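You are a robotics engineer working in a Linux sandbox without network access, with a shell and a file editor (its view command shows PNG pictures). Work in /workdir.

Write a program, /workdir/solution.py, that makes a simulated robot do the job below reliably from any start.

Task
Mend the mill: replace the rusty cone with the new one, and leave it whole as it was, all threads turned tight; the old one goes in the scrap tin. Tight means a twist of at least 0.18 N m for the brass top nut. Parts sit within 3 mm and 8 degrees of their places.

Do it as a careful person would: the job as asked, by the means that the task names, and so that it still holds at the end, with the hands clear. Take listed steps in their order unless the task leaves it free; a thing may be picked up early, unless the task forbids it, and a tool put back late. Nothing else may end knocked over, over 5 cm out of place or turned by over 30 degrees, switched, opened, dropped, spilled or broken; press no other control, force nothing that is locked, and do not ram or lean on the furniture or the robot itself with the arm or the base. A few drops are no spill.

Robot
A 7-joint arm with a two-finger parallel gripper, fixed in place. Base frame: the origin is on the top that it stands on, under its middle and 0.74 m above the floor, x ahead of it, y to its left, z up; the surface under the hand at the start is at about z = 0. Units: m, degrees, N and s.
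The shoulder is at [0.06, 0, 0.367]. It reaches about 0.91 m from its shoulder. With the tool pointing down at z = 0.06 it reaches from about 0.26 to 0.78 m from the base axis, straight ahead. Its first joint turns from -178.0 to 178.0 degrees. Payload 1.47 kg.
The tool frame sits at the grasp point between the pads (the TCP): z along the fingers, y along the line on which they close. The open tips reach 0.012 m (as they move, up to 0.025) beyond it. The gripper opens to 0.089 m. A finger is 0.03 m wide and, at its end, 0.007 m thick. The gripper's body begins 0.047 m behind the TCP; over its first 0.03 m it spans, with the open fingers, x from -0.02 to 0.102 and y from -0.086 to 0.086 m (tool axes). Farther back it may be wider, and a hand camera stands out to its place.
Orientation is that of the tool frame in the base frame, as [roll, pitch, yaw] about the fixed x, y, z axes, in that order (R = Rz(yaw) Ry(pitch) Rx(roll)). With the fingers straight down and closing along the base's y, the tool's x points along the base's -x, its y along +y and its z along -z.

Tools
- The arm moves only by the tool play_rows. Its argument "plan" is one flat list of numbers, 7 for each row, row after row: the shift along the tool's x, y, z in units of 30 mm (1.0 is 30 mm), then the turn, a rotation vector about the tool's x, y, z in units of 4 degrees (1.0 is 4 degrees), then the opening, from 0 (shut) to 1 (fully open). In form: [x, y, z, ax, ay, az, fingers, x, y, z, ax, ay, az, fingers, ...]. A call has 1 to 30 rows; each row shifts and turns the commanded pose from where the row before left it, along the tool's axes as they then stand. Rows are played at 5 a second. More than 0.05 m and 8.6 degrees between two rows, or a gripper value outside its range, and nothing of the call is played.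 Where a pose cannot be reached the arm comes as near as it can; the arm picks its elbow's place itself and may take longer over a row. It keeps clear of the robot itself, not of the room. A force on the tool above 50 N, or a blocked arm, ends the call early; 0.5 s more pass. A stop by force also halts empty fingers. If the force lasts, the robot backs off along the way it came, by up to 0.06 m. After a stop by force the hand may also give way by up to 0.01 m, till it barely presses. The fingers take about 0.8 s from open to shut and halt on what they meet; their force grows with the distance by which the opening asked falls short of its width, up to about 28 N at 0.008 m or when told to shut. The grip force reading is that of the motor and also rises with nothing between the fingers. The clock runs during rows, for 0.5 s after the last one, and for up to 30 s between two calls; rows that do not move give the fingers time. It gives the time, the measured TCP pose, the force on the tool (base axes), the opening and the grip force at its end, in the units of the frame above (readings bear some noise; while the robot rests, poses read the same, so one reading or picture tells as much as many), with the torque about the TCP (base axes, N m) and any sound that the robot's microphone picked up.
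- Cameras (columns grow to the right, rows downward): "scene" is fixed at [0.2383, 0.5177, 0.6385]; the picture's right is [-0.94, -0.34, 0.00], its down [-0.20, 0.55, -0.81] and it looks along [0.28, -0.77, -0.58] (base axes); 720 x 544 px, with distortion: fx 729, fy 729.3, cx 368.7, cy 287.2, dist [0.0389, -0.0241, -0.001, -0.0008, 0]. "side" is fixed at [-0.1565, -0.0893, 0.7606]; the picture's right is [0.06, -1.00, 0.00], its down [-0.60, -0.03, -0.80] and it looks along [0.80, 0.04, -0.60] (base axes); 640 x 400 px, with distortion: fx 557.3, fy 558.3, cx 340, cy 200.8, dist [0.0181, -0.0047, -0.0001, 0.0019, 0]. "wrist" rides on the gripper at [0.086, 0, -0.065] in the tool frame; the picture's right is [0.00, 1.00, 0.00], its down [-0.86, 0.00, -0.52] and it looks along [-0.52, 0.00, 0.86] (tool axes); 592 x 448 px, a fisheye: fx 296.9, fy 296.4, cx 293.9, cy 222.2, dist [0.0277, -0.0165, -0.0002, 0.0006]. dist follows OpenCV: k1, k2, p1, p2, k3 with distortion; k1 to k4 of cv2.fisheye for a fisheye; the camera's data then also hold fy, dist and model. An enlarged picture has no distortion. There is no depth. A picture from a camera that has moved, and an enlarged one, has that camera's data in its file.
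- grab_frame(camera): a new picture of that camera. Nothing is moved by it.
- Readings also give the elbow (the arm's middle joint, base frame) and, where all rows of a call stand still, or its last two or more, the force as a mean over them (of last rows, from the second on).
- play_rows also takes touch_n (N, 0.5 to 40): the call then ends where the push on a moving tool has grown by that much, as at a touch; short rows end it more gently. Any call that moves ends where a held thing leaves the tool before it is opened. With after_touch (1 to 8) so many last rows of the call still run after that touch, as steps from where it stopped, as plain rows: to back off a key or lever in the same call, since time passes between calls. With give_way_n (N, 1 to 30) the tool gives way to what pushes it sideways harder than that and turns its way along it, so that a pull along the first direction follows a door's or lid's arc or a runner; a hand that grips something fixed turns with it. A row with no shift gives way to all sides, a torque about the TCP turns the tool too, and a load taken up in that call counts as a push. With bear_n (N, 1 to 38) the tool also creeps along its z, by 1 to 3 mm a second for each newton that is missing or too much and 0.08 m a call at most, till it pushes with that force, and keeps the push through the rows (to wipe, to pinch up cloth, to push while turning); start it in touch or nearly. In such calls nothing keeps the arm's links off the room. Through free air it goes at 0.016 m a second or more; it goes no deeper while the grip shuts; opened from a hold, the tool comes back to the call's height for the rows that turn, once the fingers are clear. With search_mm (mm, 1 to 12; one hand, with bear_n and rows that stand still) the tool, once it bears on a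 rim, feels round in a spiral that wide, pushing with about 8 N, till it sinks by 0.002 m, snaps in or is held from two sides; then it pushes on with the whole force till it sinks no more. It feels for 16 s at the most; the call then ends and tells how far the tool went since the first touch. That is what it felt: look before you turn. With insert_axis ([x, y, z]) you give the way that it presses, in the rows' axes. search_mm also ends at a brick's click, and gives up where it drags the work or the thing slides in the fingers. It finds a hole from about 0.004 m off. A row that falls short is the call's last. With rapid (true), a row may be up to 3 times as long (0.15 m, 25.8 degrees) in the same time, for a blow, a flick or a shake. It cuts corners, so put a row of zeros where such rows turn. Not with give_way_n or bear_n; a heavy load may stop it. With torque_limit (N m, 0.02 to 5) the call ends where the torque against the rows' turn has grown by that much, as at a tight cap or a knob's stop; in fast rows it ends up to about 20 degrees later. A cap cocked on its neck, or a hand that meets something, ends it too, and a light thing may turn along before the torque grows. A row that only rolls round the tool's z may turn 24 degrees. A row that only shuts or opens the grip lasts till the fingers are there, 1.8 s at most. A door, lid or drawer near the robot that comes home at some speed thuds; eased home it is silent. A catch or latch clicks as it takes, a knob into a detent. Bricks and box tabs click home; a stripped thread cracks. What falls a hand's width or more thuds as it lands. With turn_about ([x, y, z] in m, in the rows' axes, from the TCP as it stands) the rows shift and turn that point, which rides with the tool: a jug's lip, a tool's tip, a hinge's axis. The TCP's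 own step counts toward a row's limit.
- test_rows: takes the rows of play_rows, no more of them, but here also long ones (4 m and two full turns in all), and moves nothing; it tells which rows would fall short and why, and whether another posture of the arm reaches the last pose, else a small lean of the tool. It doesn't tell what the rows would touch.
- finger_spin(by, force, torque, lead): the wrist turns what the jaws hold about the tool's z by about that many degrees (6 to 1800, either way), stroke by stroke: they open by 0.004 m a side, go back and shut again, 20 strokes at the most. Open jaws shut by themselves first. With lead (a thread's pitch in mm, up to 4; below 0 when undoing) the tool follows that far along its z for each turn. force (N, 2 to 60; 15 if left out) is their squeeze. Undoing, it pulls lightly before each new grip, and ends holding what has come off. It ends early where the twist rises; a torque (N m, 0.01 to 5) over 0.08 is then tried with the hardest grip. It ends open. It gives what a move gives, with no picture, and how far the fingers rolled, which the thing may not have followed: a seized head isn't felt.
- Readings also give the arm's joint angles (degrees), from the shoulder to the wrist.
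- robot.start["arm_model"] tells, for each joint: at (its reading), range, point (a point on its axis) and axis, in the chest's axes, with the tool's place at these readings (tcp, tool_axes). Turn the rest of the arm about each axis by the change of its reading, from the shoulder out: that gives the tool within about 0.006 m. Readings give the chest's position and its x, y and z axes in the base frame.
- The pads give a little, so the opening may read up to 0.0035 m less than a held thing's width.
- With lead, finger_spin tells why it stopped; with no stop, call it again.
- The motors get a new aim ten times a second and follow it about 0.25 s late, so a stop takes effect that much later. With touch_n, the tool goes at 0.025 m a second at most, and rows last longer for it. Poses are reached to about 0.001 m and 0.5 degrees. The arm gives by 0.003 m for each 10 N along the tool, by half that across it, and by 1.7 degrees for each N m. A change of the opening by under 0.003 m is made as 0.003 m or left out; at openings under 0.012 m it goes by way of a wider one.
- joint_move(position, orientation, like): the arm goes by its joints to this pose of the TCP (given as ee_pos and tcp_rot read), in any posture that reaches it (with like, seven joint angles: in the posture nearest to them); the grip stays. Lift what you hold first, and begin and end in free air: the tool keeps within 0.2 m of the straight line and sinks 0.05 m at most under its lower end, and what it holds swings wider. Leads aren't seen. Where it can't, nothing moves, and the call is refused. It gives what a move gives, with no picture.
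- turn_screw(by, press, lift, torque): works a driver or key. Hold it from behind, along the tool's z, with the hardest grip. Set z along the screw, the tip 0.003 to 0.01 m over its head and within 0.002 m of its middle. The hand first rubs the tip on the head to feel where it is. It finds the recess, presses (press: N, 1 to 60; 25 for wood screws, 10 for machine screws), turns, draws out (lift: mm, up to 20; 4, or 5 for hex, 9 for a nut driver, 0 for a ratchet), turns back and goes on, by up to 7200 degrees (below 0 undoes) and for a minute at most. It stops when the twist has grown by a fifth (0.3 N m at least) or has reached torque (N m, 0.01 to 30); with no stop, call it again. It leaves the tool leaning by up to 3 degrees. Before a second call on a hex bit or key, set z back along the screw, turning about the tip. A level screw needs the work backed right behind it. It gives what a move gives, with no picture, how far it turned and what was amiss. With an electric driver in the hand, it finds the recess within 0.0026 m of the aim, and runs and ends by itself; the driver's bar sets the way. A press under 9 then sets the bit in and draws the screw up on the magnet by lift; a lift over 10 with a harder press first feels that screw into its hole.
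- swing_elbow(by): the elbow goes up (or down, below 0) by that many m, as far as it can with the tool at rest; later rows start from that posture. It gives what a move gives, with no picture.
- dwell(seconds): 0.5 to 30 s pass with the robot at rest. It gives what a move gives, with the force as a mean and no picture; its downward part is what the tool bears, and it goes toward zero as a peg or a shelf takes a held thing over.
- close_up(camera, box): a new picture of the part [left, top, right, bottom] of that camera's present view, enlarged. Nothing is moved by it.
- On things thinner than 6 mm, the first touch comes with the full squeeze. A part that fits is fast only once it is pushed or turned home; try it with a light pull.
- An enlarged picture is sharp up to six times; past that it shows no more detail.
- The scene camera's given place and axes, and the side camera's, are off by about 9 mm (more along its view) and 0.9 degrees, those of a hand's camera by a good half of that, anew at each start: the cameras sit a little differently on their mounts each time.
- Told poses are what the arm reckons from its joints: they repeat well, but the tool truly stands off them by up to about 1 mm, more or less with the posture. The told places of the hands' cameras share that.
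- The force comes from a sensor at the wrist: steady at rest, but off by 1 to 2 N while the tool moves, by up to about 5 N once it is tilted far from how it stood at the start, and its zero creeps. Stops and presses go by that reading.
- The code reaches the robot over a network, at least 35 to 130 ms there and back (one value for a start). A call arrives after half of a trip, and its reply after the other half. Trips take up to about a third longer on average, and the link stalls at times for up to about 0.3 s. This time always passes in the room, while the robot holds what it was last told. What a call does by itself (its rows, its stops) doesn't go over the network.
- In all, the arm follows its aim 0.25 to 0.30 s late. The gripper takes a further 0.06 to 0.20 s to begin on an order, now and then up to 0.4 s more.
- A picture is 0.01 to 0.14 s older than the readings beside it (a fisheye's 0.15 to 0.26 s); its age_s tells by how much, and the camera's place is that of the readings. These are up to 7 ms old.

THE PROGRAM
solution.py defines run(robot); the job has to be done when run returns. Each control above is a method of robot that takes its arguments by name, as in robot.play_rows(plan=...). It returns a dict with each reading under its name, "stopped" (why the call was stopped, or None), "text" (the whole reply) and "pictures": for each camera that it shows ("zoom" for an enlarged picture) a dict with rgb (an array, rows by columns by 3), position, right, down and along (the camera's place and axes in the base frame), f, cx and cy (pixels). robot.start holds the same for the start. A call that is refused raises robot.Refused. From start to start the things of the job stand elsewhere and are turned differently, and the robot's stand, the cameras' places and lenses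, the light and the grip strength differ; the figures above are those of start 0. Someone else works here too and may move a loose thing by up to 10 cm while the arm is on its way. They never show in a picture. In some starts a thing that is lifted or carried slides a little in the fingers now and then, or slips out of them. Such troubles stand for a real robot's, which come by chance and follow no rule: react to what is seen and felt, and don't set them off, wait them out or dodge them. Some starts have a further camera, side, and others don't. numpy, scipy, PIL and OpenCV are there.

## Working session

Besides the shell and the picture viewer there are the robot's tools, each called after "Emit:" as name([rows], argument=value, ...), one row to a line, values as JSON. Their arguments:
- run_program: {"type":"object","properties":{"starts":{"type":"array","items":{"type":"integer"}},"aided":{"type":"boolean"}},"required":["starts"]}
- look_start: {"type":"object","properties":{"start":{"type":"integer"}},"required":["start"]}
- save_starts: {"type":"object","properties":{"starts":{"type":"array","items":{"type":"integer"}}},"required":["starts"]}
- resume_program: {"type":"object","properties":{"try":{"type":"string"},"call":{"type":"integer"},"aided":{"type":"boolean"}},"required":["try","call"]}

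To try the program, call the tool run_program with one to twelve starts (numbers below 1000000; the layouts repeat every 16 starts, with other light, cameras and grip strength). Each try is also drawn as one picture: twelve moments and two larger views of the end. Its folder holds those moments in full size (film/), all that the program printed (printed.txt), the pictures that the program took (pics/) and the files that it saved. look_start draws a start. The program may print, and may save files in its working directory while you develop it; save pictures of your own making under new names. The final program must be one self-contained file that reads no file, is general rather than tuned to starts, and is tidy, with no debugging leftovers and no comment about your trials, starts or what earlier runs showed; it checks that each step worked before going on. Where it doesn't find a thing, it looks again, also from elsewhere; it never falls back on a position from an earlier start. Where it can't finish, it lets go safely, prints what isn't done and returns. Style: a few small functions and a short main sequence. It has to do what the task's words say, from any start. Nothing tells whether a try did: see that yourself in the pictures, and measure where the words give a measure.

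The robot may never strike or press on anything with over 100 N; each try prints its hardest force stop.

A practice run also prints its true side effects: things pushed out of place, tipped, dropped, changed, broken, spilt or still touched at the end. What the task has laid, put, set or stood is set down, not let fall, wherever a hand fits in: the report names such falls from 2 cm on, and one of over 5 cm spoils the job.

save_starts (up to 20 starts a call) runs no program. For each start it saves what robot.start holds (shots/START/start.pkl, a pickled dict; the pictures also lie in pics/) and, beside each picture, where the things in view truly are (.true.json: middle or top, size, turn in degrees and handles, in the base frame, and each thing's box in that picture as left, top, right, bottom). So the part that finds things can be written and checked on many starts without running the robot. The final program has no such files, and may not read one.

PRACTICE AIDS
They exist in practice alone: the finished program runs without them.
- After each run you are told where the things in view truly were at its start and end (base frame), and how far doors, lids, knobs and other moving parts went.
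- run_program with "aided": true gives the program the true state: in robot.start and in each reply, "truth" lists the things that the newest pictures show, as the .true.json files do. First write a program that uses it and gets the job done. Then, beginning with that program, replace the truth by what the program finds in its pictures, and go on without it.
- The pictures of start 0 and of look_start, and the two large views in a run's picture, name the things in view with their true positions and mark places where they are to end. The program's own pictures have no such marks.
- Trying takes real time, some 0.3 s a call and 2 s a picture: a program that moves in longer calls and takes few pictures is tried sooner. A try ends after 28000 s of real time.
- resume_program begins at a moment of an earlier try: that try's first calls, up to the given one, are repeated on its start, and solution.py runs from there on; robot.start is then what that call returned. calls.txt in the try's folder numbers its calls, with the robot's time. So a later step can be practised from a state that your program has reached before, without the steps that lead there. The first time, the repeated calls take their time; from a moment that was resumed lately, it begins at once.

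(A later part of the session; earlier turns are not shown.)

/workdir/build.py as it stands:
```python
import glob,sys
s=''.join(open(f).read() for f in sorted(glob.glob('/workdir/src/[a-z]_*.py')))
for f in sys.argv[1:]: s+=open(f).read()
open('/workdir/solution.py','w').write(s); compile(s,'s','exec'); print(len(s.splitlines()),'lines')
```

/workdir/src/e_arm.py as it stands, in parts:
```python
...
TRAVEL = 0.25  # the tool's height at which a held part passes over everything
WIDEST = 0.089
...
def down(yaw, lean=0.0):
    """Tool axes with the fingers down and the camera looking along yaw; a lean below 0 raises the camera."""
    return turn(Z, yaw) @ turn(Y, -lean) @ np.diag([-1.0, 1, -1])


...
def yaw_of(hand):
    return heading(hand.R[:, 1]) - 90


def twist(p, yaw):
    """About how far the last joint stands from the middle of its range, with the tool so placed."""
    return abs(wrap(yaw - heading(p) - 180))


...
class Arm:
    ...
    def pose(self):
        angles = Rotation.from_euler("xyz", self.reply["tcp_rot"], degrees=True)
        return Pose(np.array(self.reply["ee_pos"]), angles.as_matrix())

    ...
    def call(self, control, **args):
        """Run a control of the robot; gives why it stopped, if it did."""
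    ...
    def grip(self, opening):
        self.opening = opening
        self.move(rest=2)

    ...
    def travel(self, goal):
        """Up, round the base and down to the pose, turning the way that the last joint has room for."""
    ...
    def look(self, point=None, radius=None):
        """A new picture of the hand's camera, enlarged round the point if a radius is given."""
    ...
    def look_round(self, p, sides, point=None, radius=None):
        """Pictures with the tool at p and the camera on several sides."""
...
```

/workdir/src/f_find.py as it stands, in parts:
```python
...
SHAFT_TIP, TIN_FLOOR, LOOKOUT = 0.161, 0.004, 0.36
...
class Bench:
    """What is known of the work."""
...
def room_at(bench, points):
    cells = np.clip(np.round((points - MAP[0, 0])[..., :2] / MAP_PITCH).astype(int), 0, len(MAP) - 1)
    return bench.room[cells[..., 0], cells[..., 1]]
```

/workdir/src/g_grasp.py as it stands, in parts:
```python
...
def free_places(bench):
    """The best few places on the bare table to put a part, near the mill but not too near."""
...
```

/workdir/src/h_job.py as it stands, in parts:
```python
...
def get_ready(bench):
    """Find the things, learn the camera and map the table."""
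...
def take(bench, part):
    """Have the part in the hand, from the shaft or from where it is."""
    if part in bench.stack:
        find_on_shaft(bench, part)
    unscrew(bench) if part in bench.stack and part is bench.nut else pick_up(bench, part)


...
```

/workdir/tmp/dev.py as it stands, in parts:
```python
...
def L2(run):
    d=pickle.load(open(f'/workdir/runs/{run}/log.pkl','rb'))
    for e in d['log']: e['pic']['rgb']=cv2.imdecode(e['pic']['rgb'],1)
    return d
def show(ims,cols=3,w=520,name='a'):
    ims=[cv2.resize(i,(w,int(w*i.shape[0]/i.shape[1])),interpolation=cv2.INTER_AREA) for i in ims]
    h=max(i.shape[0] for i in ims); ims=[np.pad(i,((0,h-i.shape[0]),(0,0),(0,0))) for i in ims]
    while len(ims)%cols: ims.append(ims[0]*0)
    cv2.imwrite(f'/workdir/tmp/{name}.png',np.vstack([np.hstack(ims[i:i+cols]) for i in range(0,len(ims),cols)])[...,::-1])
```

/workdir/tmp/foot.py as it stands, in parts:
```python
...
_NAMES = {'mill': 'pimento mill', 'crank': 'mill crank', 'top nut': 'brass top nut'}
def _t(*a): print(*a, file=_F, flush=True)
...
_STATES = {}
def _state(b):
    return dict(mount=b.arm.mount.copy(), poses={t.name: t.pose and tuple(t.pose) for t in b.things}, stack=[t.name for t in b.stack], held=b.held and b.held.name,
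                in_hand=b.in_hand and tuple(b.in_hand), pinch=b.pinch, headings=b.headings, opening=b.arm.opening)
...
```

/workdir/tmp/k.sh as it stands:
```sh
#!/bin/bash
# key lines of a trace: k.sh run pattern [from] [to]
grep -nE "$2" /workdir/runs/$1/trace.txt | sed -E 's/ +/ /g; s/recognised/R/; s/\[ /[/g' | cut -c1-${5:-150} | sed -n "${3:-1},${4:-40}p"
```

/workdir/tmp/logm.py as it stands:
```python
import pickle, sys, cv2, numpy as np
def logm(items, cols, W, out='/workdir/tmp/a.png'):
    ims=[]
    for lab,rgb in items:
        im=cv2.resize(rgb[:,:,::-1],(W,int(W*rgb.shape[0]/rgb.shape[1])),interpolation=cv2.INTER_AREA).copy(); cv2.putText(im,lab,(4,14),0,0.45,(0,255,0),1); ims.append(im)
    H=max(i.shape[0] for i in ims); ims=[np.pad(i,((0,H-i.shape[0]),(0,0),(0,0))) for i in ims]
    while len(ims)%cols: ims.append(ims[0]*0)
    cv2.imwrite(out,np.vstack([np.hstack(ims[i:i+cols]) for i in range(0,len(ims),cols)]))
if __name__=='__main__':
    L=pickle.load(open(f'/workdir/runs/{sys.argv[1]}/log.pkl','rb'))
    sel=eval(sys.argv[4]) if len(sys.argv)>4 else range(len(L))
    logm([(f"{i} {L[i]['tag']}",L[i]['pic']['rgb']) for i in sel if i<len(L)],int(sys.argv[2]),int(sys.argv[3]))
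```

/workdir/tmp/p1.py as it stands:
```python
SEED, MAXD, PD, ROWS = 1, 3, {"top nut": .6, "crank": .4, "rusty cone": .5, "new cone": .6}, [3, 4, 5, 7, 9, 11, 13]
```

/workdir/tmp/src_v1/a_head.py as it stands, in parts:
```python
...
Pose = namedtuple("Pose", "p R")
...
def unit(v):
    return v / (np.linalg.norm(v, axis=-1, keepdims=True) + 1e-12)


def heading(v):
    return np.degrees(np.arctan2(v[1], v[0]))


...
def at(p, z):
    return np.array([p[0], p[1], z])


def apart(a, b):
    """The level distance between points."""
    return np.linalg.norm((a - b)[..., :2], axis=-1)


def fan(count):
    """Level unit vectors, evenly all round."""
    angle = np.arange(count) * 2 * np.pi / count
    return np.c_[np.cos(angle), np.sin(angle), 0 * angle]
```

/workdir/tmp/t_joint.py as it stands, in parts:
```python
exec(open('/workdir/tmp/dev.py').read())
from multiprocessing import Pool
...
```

View /workdir/tmp/a.png

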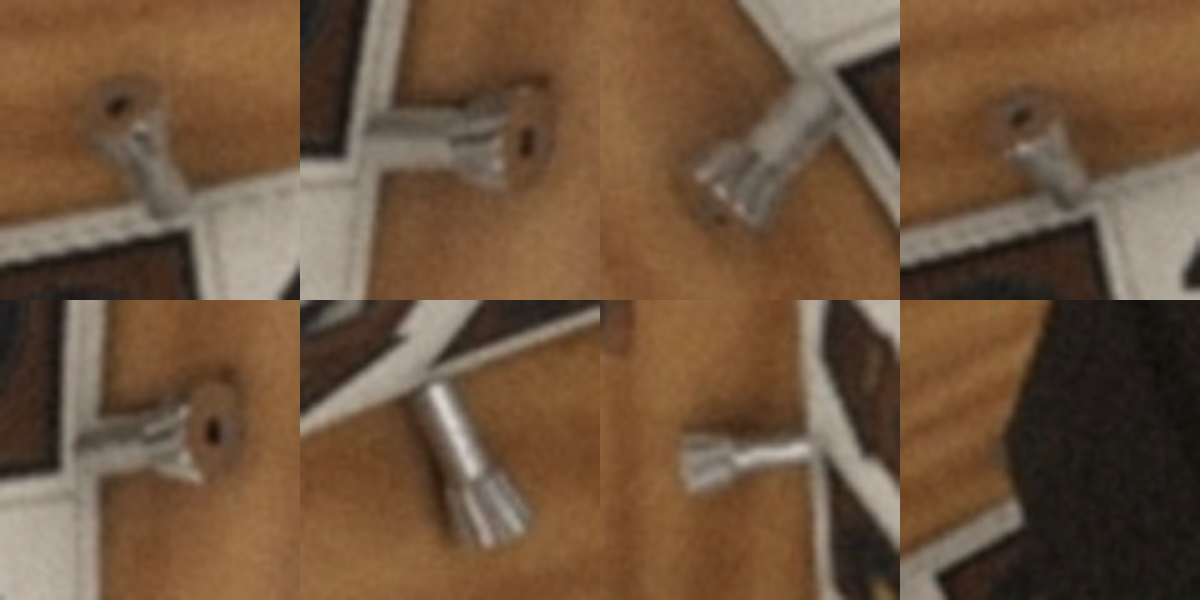

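```bash
cd /workdir && for r in 11 6; do tmp/k.sh 015_start$r '!!|== (r|p|s)|(cone|nut|crank) True|see_|stopped' 1 300 165 | sed 's/tint \[[0-9 -]*\]//; s/stopped in row/STOP/; s/ j \[.*\] / /' | grep -v -E 'like 0.[01]. dzNone|== (rumm|surv)' | grep -A22 -m1 DROP; grep 'recognised crank False' runs/015_start$r/trace.txt | sed -E 's/ +/ /g' | awk -F'err \\[' '{split($2,a," "); if (a[1]*a[1]+a[2]*a[2]<900) print}' | head -5; echo; done
```

```text
64:!! EMULATED DROP
65:!! TROUBLE the part slipped out of the fingers
84: R top nut True like 0.56  [321.1 -487.7 117.5] y-120.0 t19.0 err [0.1 -0.7 11.5] y-87 t172
86:== put_aside top nut
92:== set_down
95: see_held top nut True like 0.35 [9.8 1.1 25.3] lean 0.5 err [3.4 0.2 10.4] y-88 t172
98:70 327s play_r touch_n=3 [36.8 -414.1 35.9] y24 l-0 F [-0.9 0.5 0.6] w25.9 STOP 2: the force on the tool changed by as much a
155: R top nut True like 0.51  [23.5 -414.5 10.6] y4.0 t0.0 err [-1.5 4.5 -0.4] y-87 t173
210: R top nut True like 0.49  [23.7 -415. 10.6] y4.0 t0.0 err [-1.3 4. -0.4] y-87 t173
265: R top nut True like 0.53  [23.5 -414.3 10.6] y4.0 t0.0 err [-1.5 4.7 -0.4] y-87 t173
320: R top nut True like 0.51  [23.4 -414.4 10.6] y0.0 t0.0 err [-1.6 4.6 -0.4] y-87 t173
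375: R top nut True like 0.50  [23.6 -415. 10.6] y-8.0 t0.0 err [-1.4 4. -0.4] y-87 t173
379:!! TROUBLE the top nut does not stay put
435: R top nut True like 0.51  [24.6 -414.6 10.6] y-4.0 t0.0 err [-0.4 4.4 -0.4] y-87 t173
437:== put_aside crank
445: see_on_shaft crank like 0.71 dz1.7 [369.1 -501.6 152.3] y-40.4 t7.4 err [2.1 1.4 0.3] y-41 t7
451:== set_down
453:!! EMULATED DROP
454:!! TROUBLE the part slipped out of the fingers
611:!! TROUBLE the crank is nowhere to be seen
767:!! TROUBLE the crank is nowhere to be seen
782:!! TROUBLE the arm did not get where it was sent
937:!! TROUBLE the crank is nowhere to be seen

78:!! EMULATED DROP
79:!! TROUBLE the part slipped out of the fingers
97: see_on_shaft top nut like 0.69 dz7.6 [342.9 -511.6 169.1] y-0.0 t0.0 err [0.9 -0.6 0.1] y83 t0
99:== put_aside top nut
107: see_on_shaft top nut like 0.72 dz7.3 [342.5 -511.8 168.9] y0.0 t0.0 err [0.5 -0.8 -0.1] y83 t0
113:== set_down
117: see_held top nut True like 0.57 [-0.5 0. 27.7] lean 0.1 err [0.2 -0.3 1. ] y-68 t0
120:91 448s play_r touch_n=3 [92.7 -420.8 28.4] y-7 l0 F [-0.5 -0.1 0.1] w26.7 STOP 2: the force on the tool changed by as much 
125: R top nut True like 0.92  [91.7 -421.6 10.6] y48.3 t0.0 err [0.7 -1.6 -0.4] y-68 t0
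126:== put_aside crank
134: see_on_shaft crank like 0.58 dz2.4 [344.9 -545.7 152.5] y-85.5 t8.2 err [0.9 -0.7 0.5] y-87 t7
140:== set_down
142:!! EMULATED DROP
143:!! TROUBLE the part slipped out of the fingers
304:!! TROUBLE the crank is nowhere to be seen
460:!! TROUBLE the crank is nowhere to be seen
616:!! TROUBLE the crank is nowhere to be seen
748:!! TROUBLE the arm did not get where it was sent
904:!! TROUBLE the crank is nowhere to be seen
965:!! TROUBLE the arm did not get where it was sent
 recognised crank False like 0.36 tint [11 12] [ 422.7 -646.6 8.6] y-98.1 t163.8 err [-4.3 -1.6 -4.4] y99 t76
```

```bash
cd /workdir && cat > tmp/collect.py <<'EOF'

# ---- data collection: drop each part, record pictures
def _tru(b, part):
    b.arm.look()
    for t in _LOG[-1]['truth']:
        if t['name'] == _NAMES.get(part.name, part.name) and 'centre' in t: return t
def _record(b, part, S):
    arm = b.arm; n0 = len(_LOG)
    here = arm.pose.p
    p = at(np.clip(apart(here, 0 * Z), 0.45, 0.62) * unit(at(here, 0)), LOOKOUT)
    arm.look_round(p, (60, 180, 300))
    ts = [t for e in _LOG[n0:] for t in e['truth'] if t['name'] == _NAMES.get(part.name, part.name) and 'centre' in t]
    if not ts: return _t('!! lost', part.name)
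    t = ts[-1]; c = np.array(t['centre']); s = dict(part=part.name, truth=t, frames=list(range(n0, n0 + 3)), state=_state(b))
    n1 = len(_LOG)
    if c[2] > .07:
        arm.look_round(at(b.mill.pose.p, TRAVEL), (50, 150, 270), at(b.mill.pose.p, .135), .09)
    elif c[2] > 0:
        toward = heading(c - arm.aim.p) - heading(arm.aim.p)
        arm.look_round(p, np.clip((toward + np.array([-55, 55])) % 360, 25, 335), c, part.shape.radius + .018)
        if room_at(b, c) > 0.02 and apart(c, 0 * Z) > .36: arm.look_round(at(c, TRAVEL), (70, 160, 250), c, part.shape.radius + .018)
    s['zooms'] = list(range(n1, len(_LOG))); S.append(s); _t('!! sample', part.name, c, t['yaw'], t['tilt'])
    return c
def mend(b):
    g = np.random.default_rng(int(abs(b.arm.robot.start['ee_pos'][1]) * 1e4) + SEED); arm = b.arm; S = _STATES['samples'] = []
    get_ready(b)
    inh = None
    hop = [b.nut, b.nut, b.old, b.new][g.integers(4)]
    for part in b.nut, b.crank, b.old, b.new:
        try:
            take(b, part)
            axis = b.mill.pose.p
            if part is hop: p = at(axis + g.uniform(.012, .035) * fan(36)[g.integers(36)], g.uniform(.225, .25))
            else:
                q = free_places(b)[0]; p = at(axis + (q - axis) * g.uniform(.35, 1), TRAVEL)
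                if part is b.crank: p = at(axis + (q - axis) * g.uniform(.1, .8), TRAVEL)
            arm.travel(Pose(p, down(yaw_of(arm.aim)) if twist(p, yaw_of(arm.aim)) < 135 else down(heading(p) + 150)))
            arm.grip(.05)
        except Trouble:
            if part in b.stack: return
        b.held = None; part.pose = None
        arm.call('dwell', seconds=3); arm.grip(WIDEST)
        c = _record(b, part, S)
        if inh: _record(b, inh, S)
        if c is not None and c[2] > .07: inh = part
def run(robot, _r=run):
    globals()['_run'] = lambda r: mend(Bench(r))
    _r(robot)
EOF
echo "SEED=0" > tmp/p2.py; python3 build.py tmp/foot.py tmp/collect.py tmp/p2.py
```

```text
1201 lines
```

Emit:
run_program(starts=[0,3,4,8,9,10,12,14], aided=true)

```text
start 0: the program ran to its end; ended at 39 s after 18 calls; force stops 0; side effects: none; picture: runs/016_start0/film.png
truly, at the start (base frame, m): pimento mill middle [0.551, -0.008, 0.081], turned -97.0 degrees; new cone middle [0.508, -0.229, 0.026], turned -17.0 degrees; mill crank middle [0.547, -0.041, 0.155], turned -97.0 degrees; brass top nut middle [0.551, -0.008, 0.161], turned -97.0 degrees; rusty cone middle [0.551, -0.008, 0.112], turned -97.0 degrees; scrap tin top [0.401, -0.154, 0.004], turned -44.0 degrees; wooden pusher middle [0.33, -0.026, 0.035], turned -45.0 degrees; thumb nut middle [0.317, 0.054, 0.012], turned -45.0 degrees; crank grip middle [0.346, 0.134, 0.023], turned -45.0 degrees; grater drum middle [0.409, 0.185, 0.046], turned -45.0 degrees; grater crank middle [0.423, 0.084, 0.016], turned 45.0 degrees; thumb nut middle [0.273, 0.01, 0.012], turned -45.0 degrees; lock pin middle [0.25, 0.073, 0.009], turned -45.0 degrees; scrap tin middle [0.401,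 -0.154, 0.011], turned -44.0 degrees; green grater base middle [0.265, 0.258, 0.023], turned -45.0 degrees
truly, at the end (base frame, m): pimento mill middle [0.551, -0.008, 0.081], turned -97.0 degrees; new cone middle [0.508, -0.229, 0.026], turned -17.0 degrees; mill crank middle [0.547, -0.041, 0.155], turned -97.0 degrees; brass top nut middle [0.551, -0.008, 0.161], turned -97.0 degrees; rusty cone middle [0.551, -0.008, 0.112], turned -97.0 degrees; scrap tin top [0.401, -0.154, 0.004], turned -44.0 degrees; pimento mill leaflet middle [0.738, 0.111, 0.133], turned -47.0 degrees; grater crank middle [0.423, 0.084, 0.016], turned 45.0 degrees; wooden pusher middle [0.33, -0.026, 0.035], turned -45.0 degrees; grater drum middle [0.409, 0.185, 0.046], turned -45.0 degrees; scrap tin middle [0.401, -0.154, 0.011], turned -44.0 degrees; crank grip middle [0.346, 0.134, 0.023], turned -45.0 degrees; thumb nut middle [0.317, 0.054, 0.012], turned -45.0 degrees; thumb nut middle [0.273, 0.01, 0.012], turned -45.0 degrees; lock pin middle [0.25, 0.073, 0.009], turned -45.0 degrees
un(_Robot(robot))
         ~~~~^^^^^^^^^^^^^^^
  File "solution.py", line 1199, in <lambda>
    globals()['_run'] = lambda r: mend(Bench(r))
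                                  ~~~~^^^^^^^^^^
  File "solution.py", line 1178, in mend
    get_ready(b)
    ~~~~~~~~~^^^
  File "solution.py", line 890, in get_ready
    calibrate(bench)
    ~~~~~~~~~^^^^^^^
  File "solution.py", line 1114, in f
    r = g(*a, **k); _t('   ', name, show(r, *a, **k)); return r
  File "solution.py", line 645, in calibrate
    raise Trouble("the mill was not seen clearly")
<run_path>.Trouble: the mill was not seen clearly

start 3: the program ran to its end; ended at 435 s after 104 calls; force stops 0; side effects: none; picture: runs/016_start3/film.png
truly, at the start (base frame, m): pimento mill middle [0.227, -0.411, 0.081], turned -101.0 degrees; new cone middle [0.152, -0.544, 0.026], turned 88.0 degrees; mill crank middle [0.221, -0.444, 0.155], turned -101.0 degrees; brass top nut middle [0.227, -0.411, 0.161], turned -101.0 degrees; rusty cone middle [0.227, -0.411, 0.112], turned -101.0 degrees; scrap tin top [0.319, -0.578, 0.004], turned -114.0 degrees; wooden pusher middle [0.165, -0.252, 0.035], turned -90.0 degrees; grater crank middle [0.308, -0.24, 0.016], turned 0.0 degrees; thumb nut middle [0.212, -0.186, 0.012], turned -90.0 degrees; grater drum middle [0.37, -0.158, 0.046], turned -90.0 degrees; crank grip middle [0.29, -0.15, 0.023], turned -90.0 degrees; thumb nut middle [0.15, -0.186, 0.012], turned -90.0 degrees; pimento mill leaflet middle [0.56, -0.437, 0.133], turned -94.0 degrees; scrap tin middle [0.319, -0.578, 0.011], turned -114.0 degrees
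truly, at the end (base frame, m): pimento mill middle [0.226, -0.411, 0.081], turned -101.0 degrees; new cone middle [0.152, -0.544, 0.026], turned 88.0 degrees; mill crank middle [0.219, -0.445, 0.152], turned -101.0 degrees; brass top nut middle [0.146, -0.428, 0.011], turned 152.0 degrees; rusty cone middle [0.226, -0.411, 0.112], turned -101.0 degrees; scrap tin top [0.319, -0.578, 0.004], turned -114.0 degrees; wooden pusher middle [0.165, -0.252, 0.035], turned -90.0 degrees; grater crank middle [0.308, -0.24, 0.016], turned 0.0 degrees; scrap tin middle [0.319, -0.578, 0.011], turned -114.0 degrees; thumb nut middle [0.212, -0.186, 0.012], turned -90.0 degrees; thumb nut middle [0.15, -0.186, 0.012], turned -90.0 degrees; crank grip middle [0.29, -0.15, 0.023], turned -90.0 degrees; grater drum middle [0.37, -0.158, 0.046], turned -90.0 degrees; pimento mill leaflet middle [0.56, -0.437, 0.133], turned -94.0 degrees; lock pin middle [0.179, -0.125, 0.009], turned -90.0 degrees

start 4: the program ran to its end; ended at 647 s after 199 calls; force stops 0; side effects: mill cone worn was dropped, not set down; mill crank was dropped, not set down; mill cone was dropped, not set down; mill nut was dropped, not set down; picture: runs/016_start4/film.png
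truly, at the start (base frame, m): pimento mill middle [0.39, -0.564, 0.081], turned -89.0 degrees; new cone middle [0.211, -0.423, 0.026], turned -178.0 degrees; mill crank middle [0.39, -0.597, 0.155], turned -89.0 degrees; brass top nut middle [0.39, -0.564, 0.161], turned -89.0 degrees; rusty cone middle [0.39, -0.564, 0.112], turned -89.0 degrees; scrap tin top [0.331, -0.371, 0.004], turned 127.0 degrees; wooden pusher middle [0.215, -0.252, 0.035], turned -90.0 degrees; thumb nut middle [0.2, -0.186, 0.012], turned -90.0 degrees; thumb nut middle [0.262, -0.186, 0.012], turned -90.0 degrees; scrap tin middle [0.331, -0.371, 0.011], turned 127.0 degrees; lock pin middle [0.229, -0.125, 0.009], turned -90.0 degrees; grater crank middle [0.358, -0.24, 0.016], turned 0.0 degrees; crank grip middle [0.34, -0.15, 0.023], turned -90.0 degrees
truly, at the end (base frame, m): pimento mill middle [0.39, -0.564, 0.081], turned -89.0 degrees; new cone middle [0.277, -0.566, 0.026], turned -153.0 degrees; mill crank middle [0.309, -0.559, 0.013], turned -88.0 degrees; brass top nut middle [0.402, -0.555, 0.102], turned -22.0 degrees; rusty cone middle [0.238, -0.564, 0.026], turned -71.0 degrees; scrap tin top [0.331, -0.371, 0.004], turned 127.0 degrees; pimento mill leaflet middle [0.612, -0.441, 0.133], turned -94.0 degrees; scrap tin middle [0.331, -0.371, 0.011], turned 127.0 degrees; grater crank middle [0.358, -0.24, 0.016], turned 0.0 degrees; wooden pusher middle [0.215, -0.252, 0.035], turned -90.0 degrees

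start 8: the program ran to its end; ended at 587 s after 172 calls; force stops 0; side effects: grater pusher was pushed out of place; mill cone worn was dropped, not set down; mill crank was dropped, not set down; mill nut was dropped, not set down; picture: runs/016_start8/film.png
truly, at the start (base frame, m): pimento mill middle [0.332, -0.474, 0.081], turned -81.0 degrees; new cone middle [0.211, -0.66, 0.026], turned -101.0 degrees; mill crank middle [0.338, -0.506, 0.155], turned -81.0 degrees; brass top nut middle [0.332, -0.474, 0.161], turned -81.0 degrees; rusty cone middle [0.332, -0.474, 0.112], turned -81.0 degrees; scrap tin top [0.123, -0.557, 0.004], turned -77.0 degrees; scrap tin middle [0.123, -0.557, 0.011], turned -77.0 degrees
truly, at the end (base frame, m): pimento mill middle [0.333, -0.474, 0.081], turned -81.0 degrees; new cone middle [0.33, -0.487, 0.124], turned -100.0 degrees; mill crank middle [0.118, -0.346, 0.012], turned 93.0 degrees; brass top nut middle [0.202, -0.421, 0.011], turned -131.0 degrees; rusty cone middle [0.243, -0.497, 0.012], turned 51.0 degrees; scrap tin top [0.123, -0.557, 0.004], turned -77.0 degrees; pimento mill leaflet middle [0.531, -0.472, 0.133], turned -89.0 degrees; grater crank middle [0.308, -0.29, 0.016], turned 0.0 degrees; scrap tin middle [0.123, -0.557, 0.011], turned -77.0 degrees; grater drum middle [0.37, -0.208, 0.046], turned -90.0 degrees; wooden pusher middle [0.178, -0.255, 0.035], turned 79.0 degrees; thumb nut middle [0.212, -0.236, 0.012], turned -90.0 degrees; crank grip middle [0.29, -0.2, 0.023], turned -90.0 degrees; thumb nut middle [0.15, -0.236, 0.012], turned -90.0 degrees; lock pin middle [0.178, -0.175, 0.009], turned -90.0 degrees

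start 9: the program ran to its end; ended at 796 s after 232 calls; force stops 0; side effects: mill cone worn was dropped, not set down; mill nut was dropped, not set down; mill crank was dropped, not set down; mill cone was dropped, not set down; picture: runs/016_start9/film.png
truly, at the start (base frame, m): pimento mill middle [0.387, -0.444, 0.081], turned -107.0 degrees; new cone middle [0.074, -0.564, 0.026], turned 14.0 degrees; mill crank middle [0.377, -0.476, 0.155], turned -107.0 degrees; brass top nut middle [0.387, -0.444, 0.161], turned -107.0 degrees; rusty cone middle [0.387, -0.445, 0.112], turned -107.0 degrees; scrap tin top [0.222, -0.419, 0.004], turned -46.0 degrees; scrap tin middle [0.222, -0.419, 0.011], turned -46.0 degrees
truly, at the end (base frame, m): pimento mill middle [0.387, -0.444, 0.081], turned -107.0 degrees; new cone middle [0.275, -0.519, 0.012], turned -131.0 degrees; mill crank middle [0.315, -0.409, 0.013], turned 70.0 degrees; brass top nut middle [0.268, -0.542, 0.011], turned 160.0 degrees; rusty cone middle [0.286, -0.399, 0.027], turned 156.0 degrees; scrap tin top [0.22, -0.417, 0.004], turned -44.0 degrees; scrap tin middle [0.22, -0.417, 0.011], turned -44.0 degrees; wooden pusher middle [0.215, -0.302, 0.035], turned -90.0 degrees; grater crank middle [0.358, -0.29, 0.016], turned 0.0 degrees; thumb nut middle [0.262, -0.236, 0.012], turned -90.0 degrees; thumb nut middle [0.2, -0.236, 0.012], turned -90.0 degrees; pimento mill leaflet middle [0.621, -0.47, 0.133], turned -89.0 degrees; crank grip middle [0.34, -0.2, 0.023], turned -90.0 degrees; grater drum middle [0.42, -0.208, 0.046], turned -90.0 degrees; lock pin middle [0.228, -0.175, 0.009], turned -90.0 degrees

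start 10: the program ran to its end; ended at 655 s after 191 calls; force stops 0; side effects: mill cone worn was dropped, not set down; mill cone was dropped, not set down; mill nut was dropped, not set down; mill crank was dropped, not set down; picture: runs/016_start10/film.png
truly, at the start (base frame, m): pimento mill middle [0.37, -0.41, 0.081], turned -75.0 degrees; new cone middle [0.205, -0.481, 0.026], turned -50.0 degrees; mill crank middle [0.379, -0.442, 0.155], turned -75.0 degrees; brass top nut middle [0.37, -0.41, 0.161], turned -75.0 degrees; rusty cone middle [0.371, -0.41, 0.112], turned -75.0 degrees; scrap tin top [0.03, -0.503, 0.004], turned 171.0 degrees; scrap tin middle [0.03, -0.503, 0.011], turned 171.0 degrees; wooden pusher middle [0.165, -0.252, 0.035], turned -90.0 degrees
truly, at the end (base frame, m): pimento mill middle [0.371, -0.41, 0.081], turned -75.0 degrees; new cone middle [0.307, -0.517, 0.026], turned -77.0 degrees; mill crank middle [0.342, -0.482, 0.013], turned 176.0 degrees; brass top nut middle [0.443, -0.474, 0.013], turned -78.0 degrees; rusty cone middle [0.298, -0.554, 0.026], turned -98.0 degrees; scrap tin top [0.03, -0.503, 0.004], turned 171.0 degrees; pimento mill leaflet middle [0.571, -0.436, 0.133], turned -92.0 degrees; grater crank middle [0.308, -0.24, 0.016], turned 0.0 degrees; scrap tin middle [0.03, -0.503, 0.011], turned 171.0 degrees; wooden pusher middle [0.165, -0.252, 0.035], turned -90.0 degrees; thumb nut middle [0.212, -0.186, 0.012], turned -90.0 degrees; grater drum middle [0.37, -0.158, 0.046], turned -90.0 degrees; crank grip middle [0.29, -0.15, 0.023], turned -90.0 degrees; thumb nut middle [0.15, -0.186, 0.012], turned -90.0 degrees

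start 12: the program ran to its end; ended at 548 s after 153 calls; force stops 0; side effects: mill cone worn on the floor; mill nut on the floor; mill cone worn was dropped, not set down; mill nut was dropped, not set down; mill cone was dropped, not set down; mill crank was dropped, not set down; picture: runs/016_start12/film.png
truly, at the start (base frame, m): pimento mill middle [0.097, -0.624, 0.081], turned -50.0 degrees; new cone middle [0.404, -0.427, 0.026], turned 142.0 degrees; mill crank middle [0.118, -0.649, 0.155], turned -50.0 degrees; brass top nut middle [0.097, -0.624, 0.161], turned -50.0 degrees; rusty cone middle [0.097, -0.624, 0.112], turned -50.0 degrees; scrap tin top [0.272, -0.48, 0.004], turned 20.0 degrees; wooden pusher middle [0.215, -0.352, 0.035], turned -90.0 degrees; thumb nut middle [0.2, -0.286, 0.012], turned -90.0 degrees; thumb nut middle [0.262, -0.286, 0.012], turned -90.0 degrees; lock pin middle [0.228, -0.225, 0.009], turned -90.0 degrees; scrap tin middle [0.272, -0.48, 0.011], turned 20.0 degrees
truly, at the end (base frame, m): pimento mill middle [0.097, -0.624, 0.081], turned -50.0 degrees; new cone middle [0.064, -0.455, 0.026], turned 154.0 degrees; mill crank middle [0.096, -0.452, 0.013], turned 98.0 degrees; brass top nut middle [-0.744, -0.55, -0.729], turned 55.0 degrees; rusty cone middle [0.466, -0.686, -0.728], turned -108.0 degrees; scrap tin top [0.272, -0.48, 0.004], turned 20.0 degrees; wooden pusher middle [0.215, -0.352, 0.035], turned -90.0 degrees; thumb nut middle [0.2, -0.286, 0.012], turned -90.0 degrees; scrap tin middle [0.272, -0.48, 0.011], turned 20.0 degrees; thumb nut middle [0.262, -0.286, 0.012], turned -90.0 degrees; lock pin middle [0.228, -0.225, 0.009], turned -90.0 degrees;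 grater crank middle [0.358, -0.34, 0.016], turned 0.0 degrees; crank grip middle [0.34, -0.25, 0.023], turned -90.0 degrees

start 14: the program ran to its end; ended at 551 s after 147 calls; force stops 0; side effects: none; picture: runs/016_start14/film.png
truly, at the start (base frame, m): pimento mill middle [0.387, -0.501, 0.081], turned -76.0 degrees; new cone middle [0.05, -0.486, 0.026], turned -37.0 degrees; mill crank middle [0.395, -0.533, 0.155], turned -76.0 degrees; brass top nut middle [0.387, -0.501, 0.161], turned -76.0 degrees; rusty cone middle [0.388, -0.501, 0.112], turned -76.0 degrees; scrap tin top [0.203, -0.492, 0.004], turned -75.0 degrees; wooden pusher middle [0.215, -0.252, 0.035], turned -90.0 degrees; thumb nut middle [0.2, -0.186, 0.012], turned -90.0 degrees; thumb nut middle [0.262, -0.186, 0.012], turned -90.0 degrees; scrap tin middle [0.203, -0.492, 0.011], turned -75.0 degrees; lock pin middle [0.228, -0.125, 0.009], turned -90.0 degrees; grater crank middle [0.358, -0.24, 0.016], turned 0.0 degrees; crank grip middle [0.34, -0.15, 0.023], turned -90.0 degrees
truly, at the end (base frame, m): pimento mill middle [0.388, -0.501, 0.081], turned -76.0 degrees; new cone middle [0.05, -0.486, 0.026], turned -37.0 degrees; mill crank middle [0.248, -0.381, 0.013], turned 132.0 degrees; brass top nut middle [0.404, -0.488, 0.107], turned -128.0 degrees; rusty cone middle [0.387, -0.502, 0.112], turned -79.0 degrees; scrap tin top [0.203, -0.492, 0.004], turned -75.0 degrees; pimento mill leaflet middle [0.602, -0.436, 0.133], turned -91.0 degrees; scrap tin middle [0.203, -0.492, 0.011], turned -75.0 degrees; grater crank middle [0.358, -0.24, 0.016], turned 0.0 degrees; wooden pusher middle [0.215, -0.252, 0.035], turned -90.0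 degrees; grater drum middle [0.42, -0.158, 0.046], turned -90.0 degrees; thumb nut middle [0.262, -0.186, 0.012], turned -90.0 degrees; crank grip middle [0.34, -0.15, 0.023], turned -90.0 degrees; thumb nut middle [0.2, -0.186, 0.012], turned -90.0 degrees
```

```bash
cd /workdir && tmp/k.sh 016_start0 'recog|see_' 1 10; grep -h '!! ' runs/016_start*/trace.txt | sed -E 's/ +/ /g' | awk '{printf "%s; ", $0}' | sed 's/!! sample//g'; python3 - <<'EOF'
exec(open('tmp/dev.py').read())
ims=[]
for n in 3,4,8,9,10,12,14:
    d=L2(f'016_start{n}')
    for s in d['states']['samples']:
        if s['zooms']:
            im=d['log'][s['zooms'][-1]]['pic']['rgb'].copy(); im=cv2.resize(im,(260,260)); cv2.putText(im,f"{n} {s['part'][:5]} t{s['truth']['tilt']}",(4,20),0,.6,(0,255,0),2); ims.append(im)
show(ims,7,220)
EOF
```

```text
12: R mill True like 0.51 tint [13 9] [548.9 -7.4 86.1] y12.1 t0.0 err [-2.1 0.6 5.1] y-97 t0
21: R mill False like 0.32 tint [8 6] [553.4 -5.1 86.1] y9.8 t0.0 err [2.4 2.9 5.1] y-97 t0
!! TROUBLE the mill was not seen clearly;  top nut [ 0.4 -0.5 0. ] -78.0 90;  crank [ 0.3 -0.5 0. ] 176.0 76;  rusty cone [ 0.3 -0.6 0. ] -98.0 0;  new cone [ 0.3 -0.5 0. ] -77.0 0;  top nut [-0.7 -0.6 -0.7] 55.0 146;  crank [ 0.1 -0.5 0. ] 98.0 76;  rusty cone [ 0.5 -0.7 -0.7] -108.0 97;  new cone [ 0.1 -0.5 0. ] 154.0 0;  top nut [ 0.4 -0.5 0.1] -134.0 134;  crank [ 0.2 -0.4 0. ] 132.0 76;  top nut [ 0.4 -0.5 0.1] -131.0 134; !! TROUBLE the fingers met something on their way to the rusty cone; !! TROUBLE the part slipped out of the fingers;  top nut [ 0.2 -0.4 0.2] 50.0 0;  crank [ 0.2 -0.4 0.2] -101.0 7;  top nut [ 0.1 -0.4 0. ] 152.0 146; !! TROUBLE the arm did not get where it was sent;  top nut [ 0.4 -0.6 0.1] -16.0 166;  crank [ 0.3 -0.6 0. ] -88.0 76;  top nut [ 0.4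 -0.6 0.1] -16.0 167;  rusty cone [ 0.2 -0.6 0. ] -71.0 0;  top nut [ 0.4 -0.6 0.1] -22.0 134;  new cone [ 0.3 -0.6 0. ] -153.0 0;  top nut [ 0.4 -0.6 0.1] -22.0 134;  top nut [ 0.2 -0.4 0. ] -131.0 0;  crank [ 0.1 -0.3 0. ] 93.0 90;  rusty cone [ 0.2 -0.5 0. ] 51.0 97;  new cone [ 0.3 -0.5 0.1] -100.0 18;  top nut [ 0.3 -0.5 0. ] 156.0 0;  crank [ 0.3 -0.4 0. ] 80.0 76;  rusty cone [ 0.3 -0.4 0. ] 156.0 57;  new cone [ 0.3 -0.5 0. ] -131.0 97; 
```

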